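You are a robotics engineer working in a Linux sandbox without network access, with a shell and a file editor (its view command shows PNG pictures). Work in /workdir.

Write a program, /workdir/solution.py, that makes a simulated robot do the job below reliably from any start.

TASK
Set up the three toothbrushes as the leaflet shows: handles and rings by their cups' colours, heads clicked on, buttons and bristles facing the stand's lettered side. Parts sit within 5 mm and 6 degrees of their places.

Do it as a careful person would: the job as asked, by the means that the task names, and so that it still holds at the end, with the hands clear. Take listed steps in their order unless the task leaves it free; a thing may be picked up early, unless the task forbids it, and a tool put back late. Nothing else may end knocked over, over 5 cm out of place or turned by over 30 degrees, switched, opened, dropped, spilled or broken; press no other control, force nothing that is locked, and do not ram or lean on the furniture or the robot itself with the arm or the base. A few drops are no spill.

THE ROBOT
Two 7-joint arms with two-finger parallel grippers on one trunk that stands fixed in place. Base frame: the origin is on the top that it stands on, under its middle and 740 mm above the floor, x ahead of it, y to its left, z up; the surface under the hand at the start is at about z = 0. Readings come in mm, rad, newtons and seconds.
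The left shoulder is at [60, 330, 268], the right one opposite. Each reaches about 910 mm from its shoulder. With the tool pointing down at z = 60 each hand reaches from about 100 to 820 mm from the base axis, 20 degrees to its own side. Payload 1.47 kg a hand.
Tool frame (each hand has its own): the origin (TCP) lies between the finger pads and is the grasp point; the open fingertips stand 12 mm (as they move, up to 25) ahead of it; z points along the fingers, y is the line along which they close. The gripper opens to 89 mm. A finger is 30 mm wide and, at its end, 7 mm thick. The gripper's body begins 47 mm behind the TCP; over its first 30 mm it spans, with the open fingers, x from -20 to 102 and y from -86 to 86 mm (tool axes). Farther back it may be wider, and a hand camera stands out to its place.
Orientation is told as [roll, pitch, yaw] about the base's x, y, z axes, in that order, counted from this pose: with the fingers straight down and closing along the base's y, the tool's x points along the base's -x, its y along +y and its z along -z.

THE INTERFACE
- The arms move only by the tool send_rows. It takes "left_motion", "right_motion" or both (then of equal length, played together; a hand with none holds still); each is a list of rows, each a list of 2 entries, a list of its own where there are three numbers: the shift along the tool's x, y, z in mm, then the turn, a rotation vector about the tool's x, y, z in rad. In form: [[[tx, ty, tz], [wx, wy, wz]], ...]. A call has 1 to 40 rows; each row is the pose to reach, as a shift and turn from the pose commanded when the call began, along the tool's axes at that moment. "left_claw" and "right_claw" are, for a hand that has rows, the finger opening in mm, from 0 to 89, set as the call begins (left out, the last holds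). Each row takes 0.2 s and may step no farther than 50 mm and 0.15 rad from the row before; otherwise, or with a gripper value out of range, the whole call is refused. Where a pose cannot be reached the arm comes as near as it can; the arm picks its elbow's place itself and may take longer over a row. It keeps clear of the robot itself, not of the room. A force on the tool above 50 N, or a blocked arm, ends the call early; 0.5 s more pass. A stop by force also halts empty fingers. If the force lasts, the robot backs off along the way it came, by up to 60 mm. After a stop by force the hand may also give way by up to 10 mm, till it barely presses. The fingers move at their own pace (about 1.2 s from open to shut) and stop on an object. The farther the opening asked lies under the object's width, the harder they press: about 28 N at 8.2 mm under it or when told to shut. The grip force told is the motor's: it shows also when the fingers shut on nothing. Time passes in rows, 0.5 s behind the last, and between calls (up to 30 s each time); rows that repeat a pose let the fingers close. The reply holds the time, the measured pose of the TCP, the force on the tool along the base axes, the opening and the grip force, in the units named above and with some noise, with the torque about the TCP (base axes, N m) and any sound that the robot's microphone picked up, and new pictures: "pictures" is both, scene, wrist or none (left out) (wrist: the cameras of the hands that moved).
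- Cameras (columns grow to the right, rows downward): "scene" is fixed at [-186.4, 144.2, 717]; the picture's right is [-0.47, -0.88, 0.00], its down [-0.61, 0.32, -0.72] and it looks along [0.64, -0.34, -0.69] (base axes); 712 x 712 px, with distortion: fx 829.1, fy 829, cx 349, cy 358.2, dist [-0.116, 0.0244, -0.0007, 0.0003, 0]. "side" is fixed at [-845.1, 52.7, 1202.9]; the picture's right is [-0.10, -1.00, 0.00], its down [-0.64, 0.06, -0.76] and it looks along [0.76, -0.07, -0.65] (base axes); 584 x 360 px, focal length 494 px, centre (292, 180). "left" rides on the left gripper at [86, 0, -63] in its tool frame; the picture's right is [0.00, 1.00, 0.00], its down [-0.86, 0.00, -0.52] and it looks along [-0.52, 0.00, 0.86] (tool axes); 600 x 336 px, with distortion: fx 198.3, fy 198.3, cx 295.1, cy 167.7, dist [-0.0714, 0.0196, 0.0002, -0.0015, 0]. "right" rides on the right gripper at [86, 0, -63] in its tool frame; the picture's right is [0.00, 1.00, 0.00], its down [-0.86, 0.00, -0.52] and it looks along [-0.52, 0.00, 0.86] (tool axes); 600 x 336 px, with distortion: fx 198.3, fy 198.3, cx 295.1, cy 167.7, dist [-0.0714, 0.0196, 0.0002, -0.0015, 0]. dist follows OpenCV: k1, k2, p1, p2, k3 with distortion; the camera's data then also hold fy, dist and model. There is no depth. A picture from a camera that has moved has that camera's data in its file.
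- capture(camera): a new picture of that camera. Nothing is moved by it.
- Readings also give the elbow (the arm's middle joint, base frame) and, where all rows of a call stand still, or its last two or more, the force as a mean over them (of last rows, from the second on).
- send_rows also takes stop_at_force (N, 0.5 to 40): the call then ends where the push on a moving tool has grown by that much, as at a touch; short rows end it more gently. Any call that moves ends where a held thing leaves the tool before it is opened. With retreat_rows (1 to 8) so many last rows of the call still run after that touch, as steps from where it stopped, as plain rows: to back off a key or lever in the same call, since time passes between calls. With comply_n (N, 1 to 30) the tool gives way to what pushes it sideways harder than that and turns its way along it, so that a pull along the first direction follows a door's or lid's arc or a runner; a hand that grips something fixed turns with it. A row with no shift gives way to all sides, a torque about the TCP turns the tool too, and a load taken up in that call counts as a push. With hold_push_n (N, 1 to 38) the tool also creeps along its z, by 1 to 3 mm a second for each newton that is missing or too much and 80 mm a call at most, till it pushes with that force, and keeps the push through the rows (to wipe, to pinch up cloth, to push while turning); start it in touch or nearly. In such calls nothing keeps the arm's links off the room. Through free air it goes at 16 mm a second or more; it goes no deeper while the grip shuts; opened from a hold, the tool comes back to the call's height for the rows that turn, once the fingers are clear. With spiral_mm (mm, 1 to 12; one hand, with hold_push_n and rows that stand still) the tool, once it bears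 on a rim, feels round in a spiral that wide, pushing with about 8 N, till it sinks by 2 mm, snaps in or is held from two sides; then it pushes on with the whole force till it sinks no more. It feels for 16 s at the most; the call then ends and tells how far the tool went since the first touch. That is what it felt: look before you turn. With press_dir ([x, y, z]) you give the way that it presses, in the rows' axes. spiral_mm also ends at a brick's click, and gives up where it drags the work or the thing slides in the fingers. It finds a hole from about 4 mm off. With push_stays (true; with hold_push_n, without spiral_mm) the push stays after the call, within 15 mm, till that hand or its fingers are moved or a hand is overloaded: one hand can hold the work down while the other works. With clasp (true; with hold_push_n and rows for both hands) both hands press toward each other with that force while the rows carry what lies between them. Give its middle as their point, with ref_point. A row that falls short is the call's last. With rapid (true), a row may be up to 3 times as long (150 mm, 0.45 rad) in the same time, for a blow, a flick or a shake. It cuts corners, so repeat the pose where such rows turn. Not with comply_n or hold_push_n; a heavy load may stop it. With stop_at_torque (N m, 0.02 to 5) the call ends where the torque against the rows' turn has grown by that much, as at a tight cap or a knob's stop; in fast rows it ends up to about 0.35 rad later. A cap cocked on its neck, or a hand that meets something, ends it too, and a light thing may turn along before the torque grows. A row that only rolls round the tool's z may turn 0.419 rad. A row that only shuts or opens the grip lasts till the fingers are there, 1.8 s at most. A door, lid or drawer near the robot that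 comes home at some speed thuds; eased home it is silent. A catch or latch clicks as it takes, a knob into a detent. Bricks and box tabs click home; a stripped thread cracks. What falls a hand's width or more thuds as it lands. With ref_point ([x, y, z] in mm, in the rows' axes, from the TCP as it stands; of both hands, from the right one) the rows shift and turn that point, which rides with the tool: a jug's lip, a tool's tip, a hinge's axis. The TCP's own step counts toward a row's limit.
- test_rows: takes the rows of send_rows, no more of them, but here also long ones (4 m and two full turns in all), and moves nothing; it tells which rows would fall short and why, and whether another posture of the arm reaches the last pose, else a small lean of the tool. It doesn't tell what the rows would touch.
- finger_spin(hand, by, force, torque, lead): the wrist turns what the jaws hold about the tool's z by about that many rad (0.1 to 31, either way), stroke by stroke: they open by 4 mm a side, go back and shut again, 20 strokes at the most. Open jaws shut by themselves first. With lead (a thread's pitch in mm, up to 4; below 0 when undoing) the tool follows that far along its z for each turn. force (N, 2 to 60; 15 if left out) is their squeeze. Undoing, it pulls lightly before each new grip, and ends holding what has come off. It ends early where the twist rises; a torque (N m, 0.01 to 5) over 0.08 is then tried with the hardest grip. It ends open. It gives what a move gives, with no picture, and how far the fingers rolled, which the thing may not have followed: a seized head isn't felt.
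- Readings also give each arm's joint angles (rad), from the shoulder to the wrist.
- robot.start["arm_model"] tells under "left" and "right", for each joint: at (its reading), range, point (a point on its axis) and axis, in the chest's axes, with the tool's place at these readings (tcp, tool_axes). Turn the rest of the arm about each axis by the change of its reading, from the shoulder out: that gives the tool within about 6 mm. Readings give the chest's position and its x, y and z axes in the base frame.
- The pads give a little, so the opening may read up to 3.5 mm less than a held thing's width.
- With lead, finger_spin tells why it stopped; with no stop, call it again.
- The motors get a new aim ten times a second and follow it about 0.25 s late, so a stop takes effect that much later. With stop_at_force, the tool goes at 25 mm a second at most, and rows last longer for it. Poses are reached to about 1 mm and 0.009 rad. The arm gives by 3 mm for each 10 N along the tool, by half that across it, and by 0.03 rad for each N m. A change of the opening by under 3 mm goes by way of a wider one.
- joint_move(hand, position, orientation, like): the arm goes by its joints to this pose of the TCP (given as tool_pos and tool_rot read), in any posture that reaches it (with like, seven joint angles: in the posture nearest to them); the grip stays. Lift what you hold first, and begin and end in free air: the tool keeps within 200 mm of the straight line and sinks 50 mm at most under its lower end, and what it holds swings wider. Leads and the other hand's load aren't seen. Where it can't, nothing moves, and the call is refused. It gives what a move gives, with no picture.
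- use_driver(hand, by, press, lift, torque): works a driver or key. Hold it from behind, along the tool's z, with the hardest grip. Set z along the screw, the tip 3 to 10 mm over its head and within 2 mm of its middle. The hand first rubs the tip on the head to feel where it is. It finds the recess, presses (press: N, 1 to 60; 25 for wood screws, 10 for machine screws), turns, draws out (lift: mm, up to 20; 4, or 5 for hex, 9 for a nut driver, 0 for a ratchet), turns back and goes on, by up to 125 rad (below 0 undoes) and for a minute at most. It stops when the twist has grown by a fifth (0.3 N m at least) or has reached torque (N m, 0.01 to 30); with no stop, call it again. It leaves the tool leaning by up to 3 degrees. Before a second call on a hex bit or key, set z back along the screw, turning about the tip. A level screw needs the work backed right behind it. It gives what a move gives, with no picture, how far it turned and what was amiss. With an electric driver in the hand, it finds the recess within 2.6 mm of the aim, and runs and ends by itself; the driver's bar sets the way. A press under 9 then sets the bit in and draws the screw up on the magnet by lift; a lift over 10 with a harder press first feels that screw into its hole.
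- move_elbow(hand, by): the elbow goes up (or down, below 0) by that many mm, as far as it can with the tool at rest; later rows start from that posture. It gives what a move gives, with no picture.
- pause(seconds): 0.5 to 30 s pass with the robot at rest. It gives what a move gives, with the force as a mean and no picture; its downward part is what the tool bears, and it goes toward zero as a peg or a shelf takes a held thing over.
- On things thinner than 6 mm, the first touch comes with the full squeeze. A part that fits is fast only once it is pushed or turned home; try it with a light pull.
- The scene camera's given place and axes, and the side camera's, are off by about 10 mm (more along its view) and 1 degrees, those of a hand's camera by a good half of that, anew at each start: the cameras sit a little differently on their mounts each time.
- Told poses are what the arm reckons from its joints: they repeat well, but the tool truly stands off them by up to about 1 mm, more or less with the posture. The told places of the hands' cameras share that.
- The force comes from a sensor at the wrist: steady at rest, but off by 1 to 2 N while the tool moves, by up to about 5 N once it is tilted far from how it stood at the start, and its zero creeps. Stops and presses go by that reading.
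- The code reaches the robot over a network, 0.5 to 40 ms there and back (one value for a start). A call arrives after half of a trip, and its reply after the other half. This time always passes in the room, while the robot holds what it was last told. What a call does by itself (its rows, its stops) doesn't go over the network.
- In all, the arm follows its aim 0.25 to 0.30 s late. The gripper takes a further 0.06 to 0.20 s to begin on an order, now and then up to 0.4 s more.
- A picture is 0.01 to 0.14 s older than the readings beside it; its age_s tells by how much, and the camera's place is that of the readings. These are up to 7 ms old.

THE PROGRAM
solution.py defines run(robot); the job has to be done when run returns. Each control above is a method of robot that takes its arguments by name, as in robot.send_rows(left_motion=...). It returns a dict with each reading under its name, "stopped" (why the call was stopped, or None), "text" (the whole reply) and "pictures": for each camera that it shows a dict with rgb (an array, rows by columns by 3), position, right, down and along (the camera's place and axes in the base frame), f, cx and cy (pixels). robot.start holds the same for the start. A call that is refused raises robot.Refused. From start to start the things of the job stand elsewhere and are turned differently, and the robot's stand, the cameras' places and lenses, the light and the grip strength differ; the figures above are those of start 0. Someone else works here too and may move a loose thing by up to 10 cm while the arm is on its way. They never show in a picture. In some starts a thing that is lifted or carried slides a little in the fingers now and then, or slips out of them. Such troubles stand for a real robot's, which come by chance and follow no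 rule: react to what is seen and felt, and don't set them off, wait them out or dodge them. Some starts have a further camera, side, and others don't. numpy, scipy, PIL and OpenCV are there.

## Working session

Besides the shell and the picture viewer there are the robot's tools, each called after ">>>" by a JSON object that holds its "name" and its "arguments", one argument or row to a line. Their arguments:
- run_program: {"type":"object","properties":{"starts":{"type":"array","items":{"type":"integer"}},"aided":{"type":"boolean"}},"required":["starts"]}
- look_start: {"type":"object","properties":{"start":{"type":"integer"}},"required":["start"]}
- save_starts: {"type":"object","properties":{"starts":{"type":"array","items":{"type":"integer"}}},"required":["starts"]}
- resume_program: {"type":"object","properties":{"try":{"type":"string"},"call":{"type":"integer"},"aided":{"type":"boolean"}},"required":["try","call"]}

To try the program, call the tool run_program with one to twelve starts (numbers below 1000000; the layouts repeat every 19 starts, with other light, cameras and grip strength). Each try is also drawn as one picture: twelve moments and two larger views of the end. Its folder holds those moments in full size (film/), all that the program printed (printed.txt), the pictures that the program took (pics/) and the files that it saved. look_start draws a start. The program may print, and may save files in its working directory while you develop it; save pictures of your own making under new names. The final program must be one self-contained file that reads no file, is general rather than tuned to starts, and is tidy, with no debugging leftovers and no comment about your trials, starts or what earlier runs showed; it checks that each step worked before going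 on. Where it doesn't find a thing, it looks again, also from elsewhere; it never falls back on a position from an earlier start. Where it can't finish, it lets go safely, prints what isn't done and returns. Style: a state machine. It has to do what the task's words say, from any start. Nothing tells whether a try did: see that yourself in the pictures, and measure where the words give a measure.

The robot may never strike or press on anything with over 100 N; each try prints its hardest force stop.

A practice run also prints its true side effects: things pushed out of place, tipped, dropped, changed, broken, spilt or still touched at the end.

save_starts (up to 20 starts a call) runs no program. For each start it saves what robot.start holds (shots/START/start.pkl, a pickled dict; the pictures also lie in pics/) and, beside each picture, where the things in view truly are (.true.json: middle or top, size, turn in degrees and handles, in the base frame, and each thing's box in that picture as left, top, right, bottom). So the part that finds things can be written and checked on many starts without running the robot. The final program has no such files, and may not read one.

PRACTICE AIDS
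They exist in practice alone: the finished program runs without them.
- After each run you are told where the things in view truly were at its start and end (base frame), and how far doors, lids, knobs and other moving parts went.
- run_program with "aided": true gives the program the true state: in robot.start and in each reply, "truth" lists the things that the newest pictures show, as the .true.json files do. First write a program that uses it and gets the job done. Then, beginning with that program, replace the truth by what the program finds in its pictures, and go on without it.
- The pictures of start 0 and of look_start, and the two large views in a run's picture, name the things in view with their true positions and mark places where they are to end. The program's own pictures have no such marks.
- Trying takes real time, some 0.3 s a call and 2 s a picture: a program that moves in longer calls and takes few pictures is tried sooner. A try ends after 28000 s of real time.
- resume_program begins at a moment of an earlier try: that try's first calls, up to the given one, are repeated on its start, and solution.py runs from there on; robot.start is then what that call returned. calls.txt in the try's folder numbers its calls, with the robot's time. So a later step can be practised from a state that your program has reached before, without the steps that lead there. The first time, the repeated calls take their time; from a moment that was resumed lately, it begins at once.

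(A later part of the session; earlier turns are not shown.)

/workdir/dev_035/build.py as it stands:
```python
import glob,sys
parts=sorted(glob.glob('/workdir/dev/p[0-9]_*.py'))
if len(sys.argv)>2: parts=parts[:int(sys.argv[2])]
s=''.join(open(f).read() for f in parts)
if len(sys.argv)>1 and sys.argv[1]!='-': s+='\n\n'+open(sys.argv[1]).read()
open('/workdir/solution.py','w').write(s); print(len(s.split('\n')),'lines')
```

```bash
cd /workdir && cp dev_047/p2_view.py dev_047/p7_job.py dev/ && python3 dev/build.py - && cmp solution.py dev/solution_047.py && echo same && cat dev/p7_job.py
```

```text
2048 lines
same


# ----------------------------------------------------------------------------
# The job
# ----------------------------------------------------------------------------

HIGH, PARKED = 335.0, 300.0     # TCP heights for looking round and for waiting
OPEN = 89.0
HOVER = 65.0                    # from a grasp up to where the hand looks at the part
LIFT = 45.0
ABOVE_SEAT = 16.0               # from where a part enters its seat up to where the hand looks at both
FEELS = 1.4 * np.array([(0, 0, 0), (1, 0, 0), (-1, 0, 0), (0, 1, 0), (0, -1, 0)])    # offsets tried on a rim
HANDLE_SQUARE, BRUSH_SQUARE = rad(2.5), rad(4.5)     # a part that is turned farther is corrected
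MOST_ADJUSTED = rad(20.0)       # a handle that is turned farther is lifted out and put in anew
EASING = rad(1.0)               # by so much more after each correction
TURN_TRIES = 8                  # after so many tries at one part, the others of its kind get their turn
MOST_MISSES, MOST_TRIES, MOST_TROUBLES = 3, 24, 40


class State(Enum):
    SURVEY = auto()       # map the bench and find the stand
    CALIBRATE = auto()    # measure the hand cameras on the stand, and find the parts
    CHOOSE = auto()       # take up the next step of the leaflet
    SEARCH = auto()       # look for a part whose place isn't known
    LOCATE = auto()       # measure it from near by
    PICK = auto()
    NUDGE = auto()        # push a fallen part that can't be got hold of out into the open
    CARRY = auto()        # take it to high above its place, and see whether it has slid
    PLACE = auto()
    INSPECT = auto()      # see whether it sits as it should
    ADJUST = auto()       # turn it square where it sits, and press a head that hasn't clicked
    RECOVER = auto()
    FINISH = auto()
    END = auto()


def first(results):
    return next((result for result in results if result), None)


class Job:
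    """Sets up the toothbrushes. Each state is the method of its name, which returns the next state."""

    def __init__(self, robot):
        self.arms = [Arm(robot, "left"), Arm(robot, "right")]
        mast = [Rod((-30, 0, 0), (-60, 0, 600), 55), drum(Pose(), 48, 80),
                block(Pose(), (-135, -38, 78), (66, 38, 104))]
        cameras = [Rod(picture["position"], picture["position"] - 60 * np.array(picture["along"]), 50)
                   for name, picture in robot.start["pictures"].items() if name in ("scene", "side")]
        self.bench = Bench([arm.column() for arm in self.arms], mast + cameras)
        self.views = []
        self.part = None
        self.setting_down = False     # the part is to be stood on the bench, to be taken anew
        self.unreviewed = list(self.bench.heads.values())
        self.failed_grasps, self.pushed_from = [], []
        self.troubles = 0

    def run(self):
        state = State.SURVEY
        while state is not State.END:
            try:
                state = getattr(self, state.name.lower())()
            except Exception as trouble:    # whatever goes wrong, the run ends in FINISH
                print(f"{state.name.lower()}{f' ({self.part.name})' if self.part else ''}: {trouble}")
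                self.troubles += 1
                state = State.RECOVER if self.troubles < MOST_TROUBLES else State.FINISH

    # Getting about

    def other(self, arm):
        return self.arms[arm is self.arms[0]]

    def workers(self):
        return [arm for arm in self.arms if arm.calibrated]

    def solids(self, arm, but=(), parked=False):
        """All that the arm keeps clear of; with parked, the other arm counts as out of the way."""
        other = self.other(arm)
        return self.bench.solids(but) + other.solids(self.parking(other)[0] if parked else other.pose)

    def travel(self, arm, goal, gap=None, then=()):
        """Moves to goal if there is a clear way."""
        opening = arm.gap if gap is None else gap
        way = arm.route(goal, self.solids(arm), opening, then)
        if not way:
            return False
        self.other(arm).try_anew()
        if opening < arm.gap - 3:
            arm.set_gap(opening)
        try:
            if arm.load:
                arm.follow(way, in_free_air=True)
                arm.touch(goal, 6)      # the load may have slid down
            else:
                arm.follow(way + stretch(way[-1], goal, 35.0), gap, in_free_air=True)
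        except Bump:
            arm.missed += [goal, *then]
            raise
        return True

    def parking(self, arm):
        """Poses in which the arm can wait, those clear of the other arm's work first."""
        work = [self.other(arm).shoulder] + [thing.pose.p for thing in (self.bench.stand, self.part)
                                             if thing and thing.pose]
        lanes = [Rod(a * FLAT, b * FLAT, 0) for a, b in itertools.combinations_with_replacement(work, 2)]
        outward = np.sign(arm.shoulder[1] - self.other(arm).shoulder[1])
        poses = [arm.easy_pose(arm.shoulder * FLAT + radius * level(outward * rad(degrees)) + PARKED * UP, roll)
                 for degrees in range(-70, 131, 10) for radius in (210, 270, 330, 390) for roll in (2, 0, -2)]
        clear = arm.clearance(poses, self.bench.furniture(), OPEN).min(0) > 15
        poses = [arm.pose, *itertools.compress(poses, clear)]
        p, R = stacked(poses)
        corners = np.array([p, p + 60 * R[..., 0], posture(arm.shoulder, p, R)[0]]) * FLAT
        fingers, camera, elbow = np.min([lane.distance(corners) for lane in lanes], 0)
        room = np.minimum(np.minimum(fingers, camera), 340) + np.minimum(elbow, 280) / 2
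        ways = [norm(pose.p - arm.pose.p) + 100 * apart(pose, arm.pose)[1] for pose in poses]
        return [poses[k] for k in np.argsort(0.04 * np.array(ways) - room)]

    def park(self, arm):
        """Takes the arm out of the other's way; where it can't go straight there, it first draws back."""
        for _ in range(0 if arm.hemmed_in else 3):
            if any(pose is arm.pose or self.travel(arm, pose) for pose in self.parking(arm)[:24]):
                return
            arm.draw_back(self.solids(arm))
        arm.hemmed_in = True

    def use(self, arm):
        self.park(self.other(arm))
        self.arm = arm
        return arm

    def costs(self, arm, poses, solids, gap, least=2.0):
        """How awkward each tool pose is; inf for those out of reach or too near to something."""
        strain, room = arm.strain(poses), arm.clearance(poses, solids, gap).min(0)
        crowding = np.maximum(260 - norm((stacked(poses)[0] - self.other(arm).shoulder) * FLAT), 0) / 130
        costs = strain ** 2 + np.maximum(15 - room, 0) / 15 + crowding
        costs += 2 * np.sum(separations(poses, arm.missed) < 40, 0)
        return np.where((strain < 1.05) & (room > least), costs, np.inf)

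    def map_room(self, rack_height):
        self.bench.map_room(self.views, rack_height)
        for arm in self.arms:
            arm.walls = self.bench.walls[:3]

    def look_round(self, arm, place, heights):
        """Views in three directions from above the place."""
        views = []
        for roll in np.copysign(2, arm.roll) * np.array([1, 0, -1]):
            if any(self.travel(arm, arm.easy_pose((*place[:2], z), roll), OPEN) for z in heights):
                views.append(arm.look())
        return views

    def lookouts(self, skip=0):
        """Views from above where the hand is, then from above other places; so many are left for the end."""
        here, spots = self.arm.pose.p, lattice((230, 460), (0, -280, 280, -560, 560), (0,))
        spots = sorted(spots[self.bench.top.distance(spots) < -100], key=lambda spot: norm(spot - here))
        lookouts = [(self.arm, here)]
        for spot in spots:
            arm = min(self.workers() or self.arms, key=lambda arm: abs(norm(spot - arm.shoulder) - 480))
            lookouts.append((arm, spot))
        for arm, spot in lookouts[skip:] + lookouts[:skip]:
            yield self.look_round(arm if spot is here else self.use(arm), spot, (260, 300, HIGH))

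    def go_to_look(self, point, heading, gap):
        """Brings a hand above the point, its camera looking as nearly along heading as it can; false if none can."""
        ways = lattice(rad(np.arange(-180, 180, 20)), rad(np.array([0, -15, 15, -30, 30])), (0, 50, 90))
        poses = [Pose(point + (HOVER + min(away, 50)) * UP - 2 * max(away - 50, 0) * level(heading + off),
                      aim(heading + off, lean)) for off, lean, away in ways]
        penalties, options = ways ** 2 @ (1.0, 1.0, 1e-4) + 30 * self.bench.hidden(self.part, poses), []
        for arm in self.workers():
            costs = self.costs(arm, poses, self.solids(arm, parked=True), gap, ROOM)
            costs += penalties + 0.3 * (arm is not self.arm)
            best = [*cheapest(costs, 8), *np.argmin(costs.reshape(-1, 15), 1) + np.arange(0, len(costs), 15)]
            options += [(costs[k], arm, poses[k]) for k in set(best)]
        return any(self.travel(self.use(arm), pose, gap) for arm, pose in ranked(options))

    def glances(self):
        """A view from where the hand is, then views from a little farther back, from either side and from ahead."""
        arm, here = self.arm, self.arm.command
        yield arm.look()
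        for step in ((-55, 0, 0), (-100, 0, 0), (0, 60, 0), (0, -60, 0), (50, 0, 0)):
            pose = here.shifted(turn(0, 0, heading_of(here)) @ step)
            if np.isfinite(self.costs(arm, [pose], self.solids(arm), arm.gap, ROOM)[0]) and self.travel(arm, pose):
                yield arm.look()

    def sight(self, part):
        """Measures a loose part that the hand is above; if it isn't there, looks whether it is near by."""
        views = []
        for view in itertools.islice(self.glances(), 3):
            if self.bench.confirm(part, view):
                return True
            views.append(view)
        part.forget()
        self.bench.find(part, views)
        return False

    # Choosing grasps

    def handiest(self, part, poses):
        """Those of the lying poses from which a hand can best stand the part up."""
        grasps = [tips_at(part.middle(pose) - 12 * UP, bearing(pose.axis) + side, rad(lean), part.WIDTH)
                  for pose in poses for side, lean in ((0, -42), (np.pi, 42))]
        costs = [self.costs(arm, grasps, self.bench.solids([part]), part.OPENING) for arm in self.workers()]
        return [poses[k] for k in cheapest(np.min(costs, 0).reshape(-1, 2).min(1), 20)] or poses

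    def targets(self, part):
        """The poses that the part may be brought to; what can't be stood up is first laid where there is room."""
        spins = rad(np.arange(0, 360, 20))
        if self.setting_down:
            spots = self.bench.free_spots(part)
            standing = [upright(spot + part.LET_GO * UP, spin) for spot in spots for spin in spins]
            lying = [part.resting(Pose(spot - part.height / 2 * level(spin), aim(spin, np.pi / 2)))
                     for spot in spots for spin in spins[::2]]
            return standing + self.handiest(part, lying)
        seat = self.bench.seat(part)
        return [seat.spun(spin) for spin in spins] if isinstance(part, Ring) else [seat]

    def placings(self, arm, grip, targets, solids):
        """Cost and tool pose for each target that the part can be brought to when held so, the best first."""
        poses = [target @ grip.inverse() for target in targets]
        costs = self.costs(arm, poses, solids, self.part.OPENING)
        costs += [abs(wrap(heading_of(pose) - self.bench.stand.pose.yaw - np.pi / 2)) / 10 for pose in poses]
        costs += [norm(target.p - arm.pose.p) / 1500 * self.setting_down + 2 * target.tilt for target in targets]
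        flat = np.where([target.tilt > 1 for target in targets], costs, np.inf)
        return [(costs[k], poses[k]) for k in dict.fromkeys(cheapest(costs, 6) + cheapest(flat, 4))]

    def holds(self, part):
        """The arms and ways to hold the part with which it can be put in place, the best first."""
        ways, penalties = zip(*part.grasps())
        poses, targets, options = [part.grasp(*way) for way in ways], self.targets(part), []
        penalties = penalties + np.sum(separations(poses, self.failed_grasps) < 27, 0)
        penalties += 3 * self.bench.hidden(part, [pose.shifted(HOVER * UP) for pose in poses])
        for arm in self.workers():
            solids = self.solids(arm, [part], parked=True)
            costs = self.costs(arm, poses, solids, part.OPENING) + penalties + 0.2 * (arm is not self.arm)
            for k in cheapest(costs, 16):
                for cost, _ in self.placings(arm, poses[k].inverse() @ part.pose, targets, solids)[:1]:
                    options.append((costs[k] + cost, arm, ways[k]))
        return ranked(options)

    def can_carry(self, part, grasp):
        """Whether the hand, which is above the part, would have a way on from there with it."""
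        laden, solids = copy.copy(self.arm), self.solids(self.arm, [part])
        laden.load, laden.grip = part, grasp.inverse() @ part.pose
        return any(laden.route(pose.shifted(self.rise()), solids, part.OPENING, [pose])
                   for _, pose in self.placings(laden, laden.grip, self.targets(part), solids))

    def hover_over(self, part):
        """Brings a hand above the part; returns the way in which it is to hold it, if there is one.
        What lies, or can't be taken straight to its place, is to be set down on the way."""
        for self.setting_down in (True,) if part.lying else (False, True):
            for arm, way in self.holds(part):
                grasp = part.grasp(*way)
                if self.travel(self.use(arm), grasp.shifted(HOVER * UP), part.OPENING, [grasp]):
                    if part.at_seat or self.can_carry(part, grasp):
                        return way
        return None

    def strokes(self, part):
        """The arms, first poses and shifts with which shut fingers can push the part into the open, the best first."""
        turns = lattice(rad(np.arange(0, 360, 20)), rad(np.array([0, -25, 25, -45, -55, -65])))
        pushes = [(shift, cost + more, point) for shift, cost in self.bench.ways_out(part)
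                  for point, more in part.contacts(unit(shift))]
        options = []
        for arm in self.workers():
            solids = self.solids(arm, [part], parked=True)
            for shift, cost, point in pushes:
                starts = [tips_at(point, heading, lean, 0) for heading, lean in turns]
                beside = [part] if part.distance(point) > 0 else []
                costs = cost + self.costs(arm, starts, solids + beside, 0, 0.5) + np.abs(turns[:, 1]) / 2
                costs += sum(norm((point - tried((0, 0, fingertip(0)))) * FLAT) < 20 for tried in self.pushed_from)
                costs += np.sum(separations(starts, self.pushed_from) < 20, 0)
                for k in cheapest(costs, 2):
                    on = [starts[k].shifted(share * shift) for share in (0.25, 0.5, 0.75, 1)]
                    options.append((costs[k] + self.costs(arm, on, solids, 0, 0.5).max(), arm, starts[k], shift))
        return ranked(options)

    def grab(self, part, way):
        """Closes the hand, which is above the part, on it; false if it isn't seen where it was."""
        arm, expected = self.arm, part.grasp(*way)
        self.failed_grasps.append(expected)
        part.misses += 1
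        if not self.sight(part) or not part.measured:
            return False
        grasp = part.grasp(*way)
        shift, angle = apart(grasp, expected)
        if shift > 10 or angle > rad(12) or not self.travel(arm, grasp.shifted(HOVER * UP)):
            return False
        if arm.touch(grasp, 5) and arm.pose.p[2] > grasp.p[2] + 3:
            raise Trouble("the fingers met something on the way down")
        arm.set_gap(0)
        if abs(arm.gap - part.WIDTH) > 6:
            raise Trouble("the fingers didn't close on it")
        self.failed_grasps.pop()
        arm.take(part)
        return True

    # Putting in place

    def check_grip(self, view):
        """Measures how the part sits in the fingers, where it may have slid."""
        arm, part = self.arm, self.part
        held = view.tool @ arm.grip
        pivot = min(held.local(view.tool.p)[2], part.height - 4)
        fits = [measure(part, held, [view], (*GRIPPED, part.TWIST), part.faced, pivot)]
        fits += [measure(part, held.shifted(-slid * UP), [view], (*SLID, part.TWIST), part.faced, pivot)
                 for slid in range(0, part.SLIDE + 1, 5)]
        pose, agrees = max(fits, key=lambda found: found[1] + 0.15 * (found is fits[0]))
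        if agrees > AGREES:
            arm.grip = view.tool.inverse() @ pose
        loose = agrees < 0.3 or pose.local(view.tool.p)[2] > part.HOLD + 15
        if loose and isinstance(part, Head) and not self.setting_down:
            raise Trouble("it hangs too loosely in the fingers to be pressed on")

    def sight_both(self):
        """Measures the held part and, from here or near by, its seat."""
        views = self.glances()
        view = next(views)
        self.check_grip(view)
        if self.setting_down or any(self.bench.track_seat(self.part, view) for view in itertools.chain([view], views)):
            return
        self.bench.handles[self.part.colour].done = False
        raise Trouble("its place isn't in sight")

    def push_home(self, goal):
        """Lowers the part, feeling round where it meets a rim, and clicks a head on; true if it went all the way."""
        arm, part = self.arm, self.part
        if self.setting_down:
            return arm.touch(goal.shifted(-35 * UP), 3, 1.5)
        for feel in FEELS @ turn(0, 0, heading_of(goal)).T:
            aim_at = goal.shifted(feel)
            if feel.any():
                arm.glide(Pose((*aim_at.p[:2], arm.pose.p[2] + 5), goal.R))
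            arm.touch(aim_at.shifted(-part.SINK * UP), part.FEEL, 1.5)
            if arm.pose.p[2] < goal.p[2] + part.HOME:
                break
        else:
            return False
        return self.click(aim_at) if isinstance(part, Head) else True

    def click(self, goal):
        """Presses the held head down; true if it snaps on or bears on the handle."""
        for depth in (8, 13):
            reply = self.arm.press(goal.shifted(-depth * UP), 26)
            self.part.clicked = "snap" in reply["text"]
            if self.part.clicked or depth == 13 and self.arm.pose.p[2] > goal.p[2] - 9:
                self.part.at_seat = True
                self.part.presses += 1
                return True
        return False

    def rise(self):
        """From the part's place up to where the hand looks at both."""
        return (ABOVE_SEAT + (0 if self.setting_down else self.part.ENTRY)) * UP

    def approach(self, rise):
        """Brings the held part above a place for it; returns the tool's pose for that place."""
        placings = self.placings(self.arm, self.arm.grip, self.targets(self.part), self.solids(self.arm))
        return first(self.travel(self.arm, pose.shifted(rise), then=[pose]) and pose for _, pose in placings)

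    # States

    def survey(self):
        for arm in self.arms:
            self.views += self.look_round(arm, arm.pose.p, [HIGH])
        for views in itertools.chain([[]], self.lookouts()):
            self.views += views
            self.map_room(FULL_RACK)
            if self.bench.find_stand(self.views) and self.bench.leaflet:
                break
        return State.CALIBRATE if self.bench.stand.pose else State.FINISH

    def calibrate(self):
        bench = self.bench
        arms = sorted(self.arms, key=lambda arm: abs(norm(bench.stand.pose.p - arm.shoulder) - 500))
        for arm in arms * 2:
            if arm.calibrated:
                continue
            self.use(arm)
            reach = (bench.stand.pose.p - arm.shoulder) * FLAT
            place = arm.shoulder + unit(reach) * np.clip(norm(reach), 290, 580)
            views = self.look_round(arm, place, (140, 180, 220, 260, 300))
            if self.travel(arm, Pose((*arm.pose.p[:2], 280), arm.command.R)):
                views.append(arm.look())
            if bench.calibrate(arm, views, bool(self.workers())):
                self.views += views
                bench.stand.face_lettering([view for view in self.views if view.arm.calibrated])
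            elif not self.workers():
                bench.find_stand(views)
        if not self.workers():
            raise Trouble("the views of the stand don't agree")
        self.arm = self.arm if self.arm.calibrated else self.workers()[0]
        self.views = [view for view in self.views if view.arm.calibrated]
        self.map_room(BARE_RACK)
        for part in bench.parts:
            bench.find(part, self.views, [False])
        bench.lower_head_rack()
        return State.CHOOSE

    def choose(self):
        """Finds what is missing; then goes by the leaflet: all handles, all rings, all heads, a last look."""
        parts = [part for part in self.bench.parts if not part.done]
        stuck = {part.colour for part in parts if part.tries >= MOST_TRIES}
        parts = [part for part in parts if part.colour not in stuck]
        if parts:
            self.part = min(parts, key=lambda part: (bool(part.pose), part.SEAT, part.tries // TURN_TRIES))
            self.part.tries += 1
            return State.INSPECT if self.part.at_seat else State.LOCATE if self.part.pose else State.SEARCH
        self.unreviewed = [head for head in self.unreviewed if head.colour not in stuck]
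        if self.unreviewed:
            self.part = self.unreviewed.pop()
            return State.INSPECT
        return State.FINISH

    def search(self):
        for views in self.lookouts(len(self.part.decoys)):
            if self.bench.find(self.part, views):
                return State.CHOOSE
        self.part.tries += MOST_TRIES // 3
        self.part.at_seat, self.part.decoys = self.bench.handles[self.part.colour].done, []
        raise Trouble("not found")

    def locate(self):
        part = self.part
        for side in rad(np.array([0, 120, 240, 60, 180])):
            ahead = bearing(part.pose.axis) if part.lying else part.pose.yaw
            point = part.middle(part.pose) + 20 * UP if part.lying else part.grasp(0, 0, part.HOLD).p
            if part.measured or not self.go_to_look(point, ahead + np.pi / 2 + side, part.OPENING):
                break
            if not self.sight(part):
                return State.CHOOSE
        if part.views:
            return State.PICK if part.measured else State.NUDGE
        part.misses += 1
        if part.misses > 1:
            part.forget()
        raise Trouble("no hand can look at it")

    def pick(self):
        part = self.part
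        way = (part.misses < MOST_MISSES or self.bench.racked(part)) and self.hover_over(part)
        if not way:
            return State.NUDGE
        lift = LIFT / 3 if part.lying else LIFT
        if not self.grab(part, way):
            return State.CHOOSE
        part.presses = 0
        self.arm.glide(self.arm.command.shifted(lift * UP), 12)
        return State.CARRY if part.SLIDE and not self.setting_down else State.PLACE

    def nudge(self):
        part = self.part
        part.misses = 0
        for arm, start, shift in [] if self.bench.racked(part) else self.strokes(part)[:30]:
            if self.travel(self.use(arm), start.shifted(HOVER * UP), 0, [start, start.shifted(shift)]):
                self.pushed_from.append(start)
                hooked = arm.clearance([start], [part], 0).min() < 0
                part.lose_sight()
                touched = arm.touch(start.shifted(-2 * UP), 3, 2.5)
                # Fingertips in a ring's hole follow it down; else they keep off what they have met.
                arm.glide(arm.command.shifted((-2 if hooked else touched) * UP))
                arm.shove(shift - 6 * hooked * UP)
                arm.glide(arm.command.shifted(HOVER * UP), 15)
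                return State.CHOOSE
        part.views = []
        part.tries += MOST_TRIES // 8
        raise Trouble("no hand can get at it")

    def carry(self):
        if self.approach(self.rise() + self.part.SLIDE * UP):
            self.check_grip(self.arm.look())
        return State.PLACE

    def place(self):
        arm, part, rise = self.arm, self.part, self.rise()
        for _ in range(4):
            goal = self.approach(rise)
            if not goal:
                raise Trouble("there is no way to its place")
            expected = goal @ arm.grip
            self.sight_both()
            target = min(self.targets(part), key=lambda target: np.dot(apart(target, expected), (1, 100)))
            shift, angle = apart(target @ arm.grip.inverse(), goal)
            goal = target @ arm.grip.inverse()
            if shift > 20 or angle > rad(10) or not self.travel(arm, goal.shifted(rise)):
                continue
            if self.push_home(goal):
                arm.release(target.shifted(-part.LET_GO * UP) if self.setting_down and target.tilt < 1 else target)
                part.at_seat = not self.setting_down
                part.faced *= part.at_seat
                arm.glide(arm.command.shifted(HOVER * UP), 15)
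                return State.INSPECT if part.at_seat else State.CHOOSE
            arm.glide(goal.shifted(rise), 8)
        raise Trouble("it doesn't go into its place")

    def inspect(self):
        part, bench = self.part, self.bench
        part.done, handle = False, bench.handles[part.colour]
        point = bench.seat(part)((0, 0, max(part.HOLD, 26)))
        if not self.go_to_look(point, bench.stand.pose.yaw + np.pi / 2, part.OPENING):
            raise Trouble("no hand can look at it")
        view = next(filter(bench.track_stand, self.glances()), None)
        if not view:
            raise Trouble("the stand isn't in sight")
        part.at_seat = bench.check_seat(part, view)
        if not part.at_seat:
            return State.CHOOSE
        askew = max(abs(bench.askew(part)), abs(bench.askew(handle))) - EASING * min(part.corrections, 3)
        if isinstance(part, Ring):
            handle.done &= askew < BRUSH_SQUARE
        elif part is handle and (not part.faced or askew > MOST_ADJUSTED):
            part.at_seat = False
        elif askew > HANDLE_SQUARE if part is handle else askew > BRUSH_SQUARE or not part.clicked:
            return State.ADJUST
        part.done = part.at_seat
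        return State.CHOOSE

    def adjust(self):
        part, bench = self.part, self.bench
        lag = wrap(bench.handles[part.colour].pose.yaw - part.pose.yaw) * part.clicked    # these two turn as one
        part.corrections += 1
        way = self.hover_over(part)
        if way and self.grab(part, way):
            arm = self.arm
            held = arm.pose @ arm.grip
            target = held.spun(wrap(bench.stand.pose.yaw - held.yaw) - lag / 2)
            arm.glide(target @ arm.grip.inverse(), 5)
            if isinstance(part, Head) and not part.clicked:
                self.click(Pose(target.p * FLAT + part.SEAT * UP, target.R) @ arm.grip.inverse())
            arm.release(target)
            arm.glide(arm.command.shifted(HOVER * UP), 15)
        return State.CHOOSE

    def recover(self):
        arm, part = self.arm, self.part
        arm.call("pause", seconds=3)
        if isinstance(arm.load, Head) and not part.presses and not self.setting_down:
            self.bench.rings[part.colour].done = False
        if arm.holding and part.at_seat:
            arm.release(self.bench.seat(part))
            part.at_seat = True
        if arm.holding:
            self.setting_down = True
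            arm.draw_back(self.solids(arm))
            self.park(self.other(arm))
            return State.PLACE
        if arm.load:
            arm.lose()
            part.at_seat = norm((arm.pose(arm.grip.p) - self.bench.seat(part).p) * FLAT) < 25
        if arm.gap < OPEN / 2:
            arm.set_gap(part.OPENING if part else OPEN)
        arm.draw_back(self.solids(arm))
        if not self.bench.stand.pose:
            return State.SURVEY
        return State.CHOOSE if part else State.CALIBRATE

    def finish(self):
        arm = self.arm
        try:
            if arm.holding:
                with contextlib.suppress(Bump):
                    arm.touch(Pose(arm.pose.p * FLAT, arm.command.R), 4)
                arm.release(arm.pose @ arm.grip)
                arm.glide(arm.command.shifted(HOVER * UP), 15)
            self.park(arm)
        except Exception as trouble:
            print(f"finish: {trouble}")
        missing = [part.name for part in self.bench.parts if not part.done]
        print(f"Not done: {', '.join(missing)}." if missing else "The three toothbrushes are set up.")
        return State.END


def run(robot):
    Job(robot).run()
```

```bash
cd /workdir && cat runs/047_start207/printed.txt; echo ------; cat runs/047_start202/printed.txt; echo -----; cat runs/047_start204/printed.txt
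```

```text
locate (teal handle): the right hand fell short of its aim
locate (teal handle): the right hand fell short of its aim
pick (teal handle): the fingers didn't close on it
nudge (head for the yellow handle): no hand can get at it
nudge (head for the yellow handle): no hand can get at it
The three toothbrushes are set up.
------
place (yellow ring): it doesn't go into its place
place (yellow ring): it slipped out of the fingers
The three toothbrushes are set up.
-----
pick (yellow ring): the fingers didn't close on it
place (yellow ring): stopped in row 7 (left hand): the held thing left the tool; the commanded pose is now the measured one
pick (yellow ring): the fingers met something on the way down
place (head for the pink handle): stopped in row 8 (left hand): the held thing left the tool; the commanded pose is now the measured one
carry (head for the teal handle): it slipped out of the fingers
The three toothbrushes are set up.
```

```bash
cd /workdir && cat dev/p6_bench.py
```

```text
# ----------------------------------------------------------------------------
# What is known about the bench
# ----------------------------------------------------------------------------

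CELL = 6.0
FLOOR = lattice(np.arange(-300, 1200, CELL), np.arange(-1080, 1080, CELL), (0,)).reshape(250, 360, 3)
SHELF_DEPTH, SHELF_FOOT = 190.0, 510.0
BARE_RACK, FULL_RACK = 24.0, 190.0
# How far a pose may be off in x, y, z and about them: on a known support, anywhere, and in the fingers.
FLAT_ON_BENCH = (8, 8, 0.01, 1e-4, 1e-4, 0.03)
STANDING = (10, 10, 0.3, 0.012, 0.012, 0.2)
RESTING = (8, 0.7, 8, 0.04, 0.15, 1e-4)
PROPPED = (12, 12, 12, 0.2, 0.2, 1e-4)
IN_CUP = (0.7, 0.7, 0.3, 0.02, 0.02, 0.1)
ON_SHAFT = (1, 1, 2, 0.01, 0.01, 0.1)
GRIPPED = (1, 1, 0.7, 0.02, 0.02)
SLID = (1, 1, 3, 0.02, 0.02)
AGREES, FOUND, IN_PLACE = 0.6, 0.55, 0.45


def floor_map(views, paint):
    """For each cell of FLOOR: 1 if a view shows this paint there, -1 if they show others, 0 if unseen."""
    result = np.zeros(FLOOR.shape[:2], np.float32)
    for view in views:
        pixels = view.project(FLOOR)
        shown = (sample(view.open_area(), pixels) > 0.9) & (unit(FLOOR - view.camera.p)[..., 2] < -0.4)
        result[shown & (result == 0)] = -1
        result[shown & (sample(view.paint(paint), pixels) > 0.5)] = 1
    return result


def patches(mask, width, least):
    """The cells of each connected patch that is so many cells wide and of at least this area."""
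    count, labels = cv2.connectedComponents(cv2.morphologyEx(np.uint8(mask), cv2.MORPH_OPEN, np.ones((width, width))))
    cells = [FLOOR[labels == label] for label in range(1, count)]
    return [patch for patch in cells if len(patch) * CELL ** 2 >= least]


def measure(part, guess, views, spread, faced, pivot=0.0, reaches=NEAR_EDGES):
    """The part's pose fitted to the views, and how well they agree."""
    x = fit(lambda x, view: part.outline(guess.nudged(x, pivot), view.camera.p, faced), views, spread, reaches)
    pose = guess.nudged(x, pivot)
    return pose, np.mean([agreement(view, part.outline(pose, view.camera.p, faced)) for view in views])


def measure_loose(part, guess, views):
    """As measure, for a part that stands, or else lies either way round, on the bench or propped on something."""
    if guess.tilt < rad(40):
        return measure(part, guess, views, STANDING, False)
    fits, pivot = [], part.height / 2
    for way in (guess, part.reversed(guess)):
        fits += [(measure(part, part.resting(way), views, RESTING, False, pivot), 0.12),
                 (measure(part, way, views, PROPPED, False, pivot, (14, 9, *NEAR_EDGES)), 0.0)]
    scores = [agrees + bonus + part.alike(pose, views) + part.top_seen(pose, views) for (pose, agrees), bonus in fits]
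    return fits[np.argmax(scores)][0]


class Bench:
    def __init__(self, columns, fixtures):
        self.columns, self.fixtures = columns, fixtures
        self.stand, self.leaflet, self.top = Stand(), None, None
        self.walls, self.racks = [], []
        self.handles = {colour: Handle(colour) for colour in COLOURS}
        self.rings = {colour: Ring(colour) for colour in COLOURS}
        self.heads = {colour: Head(colour) for colour in COLOURS}
        self.parts = [*self.handles.values(), *self.rings.values(), *self.heads.values()]

    def furniture(self):
        return self.walls + self.fixtures + ([self.leaflet.solid()] if self.leaflet else [])

    def solids(self, but=()):
        solids = [Block([UP], [-4])] + self.furniture() + self.racks
        if self.stand.pose and self.stand not in but:
            solids += self.stand.solids()
        return solids + [part for part in self.parts if part.pose and part not in but]

    def open_places(self, eye, known=()):
        """A test for places that can hold a part and aren't hidden from the eye by the leaflet or known things."""
        screens = [self.leaflet.solid(), *known] if self.leaflet else known

        def allowed(places):
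            free = self.top.distance(places) < -10
            for solid in self.columns + self.fixtures:
                free &= solid.distance(places) > 8
            sight = (eye - places) / np.maximum(eye[2] - places[:, 2:], 1)
            for screen, rise in itertools.product(screens, (0, 10, 20, *range(30, 270, 12))):
                free[free] = screen.distance(places[free] + rise * sight[free]) > 2
            return free

        return allowed

    def hidden(self, part, tools):
        """For each tool pose: the share of a loose part that cups and other parts hide from the hand camera."""
        if part.at_seat or not part.pose or self.racked(part):
            return np.zeros(len(tools))
        points = part.pose(part.hull(0))[::5]
        eyes = np.array([tool(HAND_CAMERA) for tool in tools])[:, None]
        sights = points + np.linspace(0.05, 1, 20)[:, None, None, None] * (eyes - points)
        screens = self.stand.solids()[1:] + [other for other in self.parts if other.pose and other is not part]
        return np.any([screen.distance(sights) < 0 for screen in screens], (0, 1)).mean(-1)

    def free_spots(self, part):
        """Places on the bench with room all round, near to both arms if may be; each arm reaches some."""
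        spots = lattice(np.arange(150, 650, 25), np.arange(-450, 451, 25), (4,))
        tall = [solid.distance(spots) - 90 for solid in self.columns + self.fixtures]
        walls = [wall.distance(spots) - 180 for wall in self.walls[:3]]
        rest = [solid.distance(spots) for solid in self.solids([part])[1:]]
        room = np.min([-self.top.distance(spots), *tall, *walls, *rest], 0)
        scores = 100 + np.minimum(room, 120) - norm(spots - (330, 0, 0)) / 8
        best = set(best_apart(scores, spots, 0, 90, 4))
        for column in self.columns:
            best.update(best_apart(scores * (column.distance(spots) < 555), spots, 0, 90, 2))
        return spots[sorted(best)] * FLAT

    def ways_out(self, part):
        """Shifts that bring a part into the open without driving it against anything, each with its cost."""
        shifts = np.concatenate([length * level(rad(np.arange(0, 360, 22.5))) for length in (40, 80)])
        swept = part.pose(part.hull(0)) + np.linspace(0, 1, 9)[:, None, None, None] * shifts[:, None]
        room = np.min([solid.distance(swept).min(-1) for solid in self.solids([part])[1:] + self.columns], 0)
        to_go = np.min([norm(part.pose.p + shifts - spot) for spot in self.free_spots(part)], 0)
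        gains = np.minimum(room[-1], 30) - 5 * np.maximum(min(room[0, 0], 0) - room.min(0), 0) - to_go / 4
        best = np.argsort(-gains)[:12]
        return [(shifts[k], (gains.max() - gains[k]) / 20) for k in best]

    def map_room(self, views, rack_height):
        """Finds the bench's top, the walls round it, and the racks and the leaflet on it."""
        top = floor_map(views, "bench")
        cells = np.concatenate(patches(top > 0, 13, 20000) + [np.zeros((1, 3))])
        yaw = min(rad(np.arange(-80, 80, 0.5)), key=lambda yaw: np.ptp(cells @ level(yaw)))
        frame = upright((0, 0, 0), yaw)
        low, high = frame.local(cells).min(0), frame.local(cells).max(0)
        self.top = block(frame, low - 1e3 * UP, high + 1e3 * UP)
        # A wall with a shelf on brackets runs behind the bench, and there may be a wall past either end.
        back, left, _ = frame.R.T
        shoulders = [column.a @ left for column in self.columns]
        self.walls = [Block([-back], [10 - high[0]]),
                      Block([-left], [-max(high[1] + 40, max(shoulders) + 250)]),
                      Block([left], [min(low[1] - 40, min(shoulders) - 250)]),
                      Block([-back, -unit(back + UP)], [SHELF_DEPTH - high[0], -(high[0] + SHELF_FOOT) / 2 ** 0.5])]
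        wood = cv2.morphologyEx(np.uint8((floor_map(views, "wood") > 0) & (top <= 0)), cv2.MORPH_CLOSE, np.ones((3, 3)))
        self.racks = []
        for patch in patches(wood, 3, 3500):
            middle, size, degrees = cv2.minAreaRect(np.float32(patch[:, :2]))
            if self.top.distance(np.array([*middle, 0])) < -60:
                half = np.array(size) / 2
                self.racks.append(block(upright((*middle, 0), rad(degrees)), (*-half, 0), (*half, rack_height)))
        self.find_leaflet(top, views, yaw - np.pi / 2)

    def lower_head_rack(self):
        for k, rack in enumerate(self.racks):
            if any(head.pose and rack.distance(head.pose.p) < 0 for head in self.heads.values()):
                self.racks[k] = Block([*rack.normals, UP], [*rack.offsets, Head.RACKED + 1])

    def find_leaflet(self, top, views, square):
        """The leaflet's foot is a straight edge of its width, with bench before it and at both ends."""
        offsets = lattice(np.arange(-45, 46), np.arange(-45, 46), (0,)).reshape(91, 91, 3) * CELL
        inside = self.top.distance(FLOOR) < -100
        best = 0.45, None
        for yaw in square + rad(np.arange(-45, 46, 3)):
            x, y, _ = np.moveaxis(upright((0, 0, 0), yaw).local(offsets), -1, 0)
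            under = (np.abs(x) < Leaflet.HALF - 10) & (y > 3) & (y < 60)
            before = (np.abs(x) < Leaflet.HALF) & (y < -3) & (y > -30)
            beside = (np.abs(np.abs(x) - Leaflet.HALF - 25) < 18) & (y > -10) & (y < 40)
            pattern = 0.3 * before / before.sum() + 0.3 * beside / beside.sum() - 0.4 * under / under.sum()
            scores = inside * cv2.filter2D(top, -1, np.float32(pattern), borderType=cv2.BORDER_CONSTANT)
            if scores.max() > best[0]:
                best = scores.max(), upright(FLOOR.reshape(-1, 3)[np.argmax(scores)], yaw)
        if best[1]:
            self.leaflet = Leaflet(best[1])
            x = fit(lambda x, _: self.leaflet.outline(best[1].nudged(x)), views, FLAT_ON_BENCH)
            self.leaflet.pose = best[1].nudged(x)

    def find_stand(self, views):
        score, pose, order = max((self.stand.search(view, self.open_places(view.camera.p)) for view in views),
                                 key=lambda found: found[0], default=(0, None, None))
        if score > 0.4:
            self.stand.order = order
            self.move_stand(pose)
        return score > 0.4

    def move_stand(self, pose):
        for part in self.parts:
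            if part.at_seat and part.pose:
                part.pose = pose @ self.stand.pose.inverse() @ part.pose
        self.stand.pose = pose

    def track_stand(self, view):
        """Measures the stand anew, searching for it if it has been moved."""
        filled, before = [colour for colour in COLOURS if self.handles[colour].at_seat], self.stand.pose
        for _ in range(2):
            guess, eye = self.stand.pose, view.camera.p
            x = fit(lambda x, _: self.stand.outline(guess.nudged(x), eye, filled), [view], FLAT_ON_BENCH)
            pose = guess.nudged(x)
            if agreement(view, self.stand.outline(pose, eye, filled)) > AGREES:
                self.move_stand(upright(pose.p * FLAT, pose.yaw))
                return True
            if not self.find_stand([view]):
                break
        self.move_stand(before)
        return False

    def calibrate(self, arm, views, stand_known):
        """Finds how the hand camera truly sits from views of the stand's rims from several sides."""
        def sightings(mount):
            arm.mount = mount
            return mount, [self.stand.search(view, self.open_places(view.camera.p))[:2] for view in views]

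        # The camera's told place is least sure along its view.
        arm.mount, found = max((sightings(Pose((0, 0, ahead))) for ahead in (0, -14, 14)),
                               key=lambda option: sum(score for score, _ in option[1]))
        seen = [(view, pose) for view, (score, pose) in zip(views, found) if score > 0.65]
        if len(seen) < (2 if stand_known else 3):
            arm.mount = Pose()
            return False
        views = [view for view, _ in seen]
        # A first guess at the stand's place and the camera's shift, from where each view puts the stand.
        terms = [np.hstack([np.eye(2), -view.camera.R[:2]]) for view in views] + [np.eye(2, 5) * 10 * stand_known]
        places = [pose.p[:2] for _, pose in seen] + [self.stand.pose.p[:2] * 10 * stand_known]
        rough = np.linalg.lstsq(np.vstack(terms), np.concatenate(places), rcond=0.01 if stand_known else 0.05)[0]
        yaw, play = bearing(sum(pose.R[:, 0] for _, pose in seen)), 0.3 if stand_known else 10
        mount = arm.mount.shifted(rough[2:])

        def stand_pose(x):
            arm.mount = mount.nudged(x)
            return upright((*rough[:2] + x[6:8], 0), yaw + x[8])

        x = fit(lambda x, view: self.stand.outline(stand_pose(x), view.camera.p), views,
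                (8, 8, 8, 0.01, 0.01, 0.01, play, play, 0.05), (8, 6, 4, 3, 2))
        pose = stand_pose(x)
        arm.calibrated = all(agreement(view, self.stand.outline(pose, view.camera.p)) > 0.75 for view in views)
        if arm.calibrated:
            self.move_stand(pose)
        else:
            arm.mount = Pose()
        return arm.calibrated

    def support(self, part, p):
        """The height at which the part's foot rests at this place."""
        low = p * FLAT + 4 * UP
        if self.stand.pose and self.stand.solids()[0].distance(low) < 0:
            return Handle.SEAT
        return part.RACKED if any(rack.distance(low) < 0 for rack in self.racks) else 0.0

    def racked(self, part):
        """Whether it stands in a rack or in the stand."""
        return not isinstance(part, Ring) and part.pose.tilt < rad(8) and part.pose.p[2] > 2.5

    def candidates(self, part, view, lying):
        """Poses of the part that the picture suggests, but for those that something known explains."""
        others = [other for other in self.parts if other.pose and other is not part]
        allowed = self.open_places(view.camera.p, others + self.stand.solids()[part.paint != "white":])
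        if lying:
            poses = part.guesses(view, allowed, None)
        else:
            poses = [pose for foot in {0.0, Handle.SEAT, part.RACKED} for pose in part.guesses(view, allowed, foot)
                     if abs(self.support(part, pose.p) - foot) < 1]
        return [pose for pose in poses if all(norm(part.middle(pose) - p) > 15 for p in part.decoys)]

    def find(self, part, views, postures=(False, True)):
        """Sets the part's pose to the standing or lying candidate that the views together bear out best."""
        found = []
        for lying in postures:
            poses = [pose for view in views for pose in self.candidates(part, view, lying)]
            if not poses:
                continue
            p, R = stacked(poses)
            scores = np.array([part.likeness(view, p, R[..., 2]) for view in views])
            support = np.nansum(np.clip(scores, 0, 1) ** 2, 0) / (np.isfinite(scores).sum(0) + 0.5)
            for k in best_apart(support, p + R[..., 2] * part.height / 2, 0.15, 20, 3):
                guess = poses[k] if lying else upright(p[k], bearing(self.top.normals[0]) - np.pi / 2)
                clearest = [views[j] for j in np.argsort(-scores[:, k])[:3] if scores[j, k] > 0.3]
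                pose, agrees = measure_loose(part, guess, clearest)
                if agrees > FOUND and self.vacant(part, pose):
                    found.append((agrees + part.alike(pose, views) - 0.1 * lying, pose))
        if found:
            part.pose, part.faced, part.views = max(found, key=lambda option: option[0])[1], 0.0, []
        return bool(found)

    def vacant(self, part, pose):
        """Whether neither the leaflet nor another part is known to be there."""
        if self.leaflet and self.leaflet.solid().distance(pose.p + 10 * UP) < -8:
            return False
        return all(other.distance(part.middle(pose)) > 0 for other in self.parts if other.pose and other is not part)

    def confirm(self, part, view):
        """Measures a loose part in a near view; false if the view doesn't show it where it was."""
        views = part.views[-2:] * int(part.lying) + [view]
        pose, _ = measure_loose(part, part.pose, views)
        if part.alike(part.pose, [view]) > max(part.alike(pose, [view]) + 0.1, 0.9):    # a sheen led the fit astray
            pose = part.pose
        agrees, alike = agreement(view, part.outline(pose, view.camera.p, False)), part.alike(pose, [view])
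        if not (agrees > 0.85 or alike > 0.9 or agrees > AGREES and alike > 0.35) or not self.vacant(part, pose):
            return False
        part.faced *= norm(pose.p - part.pose.p) < 8
        part.pose, part.views = pose, views
        if not part.lying:
            self.face(part, view, STANDING)
        return True

    @staticmethod
    def face(part, view, spread):
        """Measures which way an upright part faces, if its front shows about as clearly as before."""
        guess = part.turned_to_mark(part.pose, view) if part.MARK is not None else None
        if guess:
            pose, _ = measure(part, guess, [view], spread, True)
            clarity = part.clarity(pose, view.camera.p)
            if agreement(view, part.front(pose, view.camera.p)) > AGREES and clarity > 0.7 * part.faced:
                part.pose, part.faced = pose, clarity

    def seat(self, part):
        """The pose that the part has in the finished toothbrush."""
        cup = self.stand.cup(part.colour)
        if isinstance(part, Handle):
            return cup.shifted(Handle.SEAT * UP)
        return upright(self.handles[part.colour].pose((0, 0, part.SEAT - Handle.SEAT)), cup.yaw)

    def askew(self, part):
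        return wrap(part.pose.yaw - self.stand.pose.yaw)

    def track_seat(self, part, view):
        """Measures the stand, and the handle that a ring or a head goes on."""
        if not self.track_stand(view):
            return False
        handle = self.handles[part.colour]
        if part is not handle:
            pose, agrees = measure(handle, handle.pose, [view], IN_CUP, True)
            if agrees < IN_PLACE:
                return False
            handle.pose = pose
        return True

    def check_ring(self, ring, view):
        """A ring that is down shows all round the neck, which on a bare handle hides the shoulder's far side."""
        handle, seat, eye = self.handles[ring.colour], self.seat(ring), view.camera.p
        on_neck = seat.shifted(ring.height * UP)
        down, perched = (agreement(view, Ring.top(ring.paint, pose, eye)) for pose in (seat, on_neck))
        if perched > max(down + 0.3, AGREES):
            ring.pose, handle.ringed = on_neck, False
            return False
        handle.ringed = True
        pose, _ = measure(handle, handle.pose, [view], IN_CUP, True)
        far_side = bearing(pose.local(eye)) + np.pi + np.array([-0.75, -0.6, -0.45, 0.45, 0.6, 0.75])
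        handle.ringed = bool(view.share(ring.paint, around(pose, 9.4, handle.BODY + ring.height, far_side)) > 0.4)
        if handle.ringed:
            handle.pose = pose
        ring.pose = self.seat(ring) if handle.ringed else None
        return handle.ringed

    def check_seat(self, part, view):
        """Whether the part sits in its place. Its pose is measured if it is at or near there, else forgotten."""
        if isinstance(part, Ring):
            return self.check_ring(part, view)
        handle, seat = self.handles[part.colour], self.seat(part)
        if part is not handle:
            self.track_seat(part, view)
        spread = IN_CUP if part is handle else ON_SHAFT
        part.pose, agrees = measure(part, seat, [view], spread, False)
        if agrees < IN_PLACE:
            part.pose = None
            return False
        part.faced = 0.0
        self.face(part, view, spread)
        part.clicked |= part.presses > 1 and part.pose.p[2] < seat.p[2] + 2.5
        return part is handle or part.presses > 0
```

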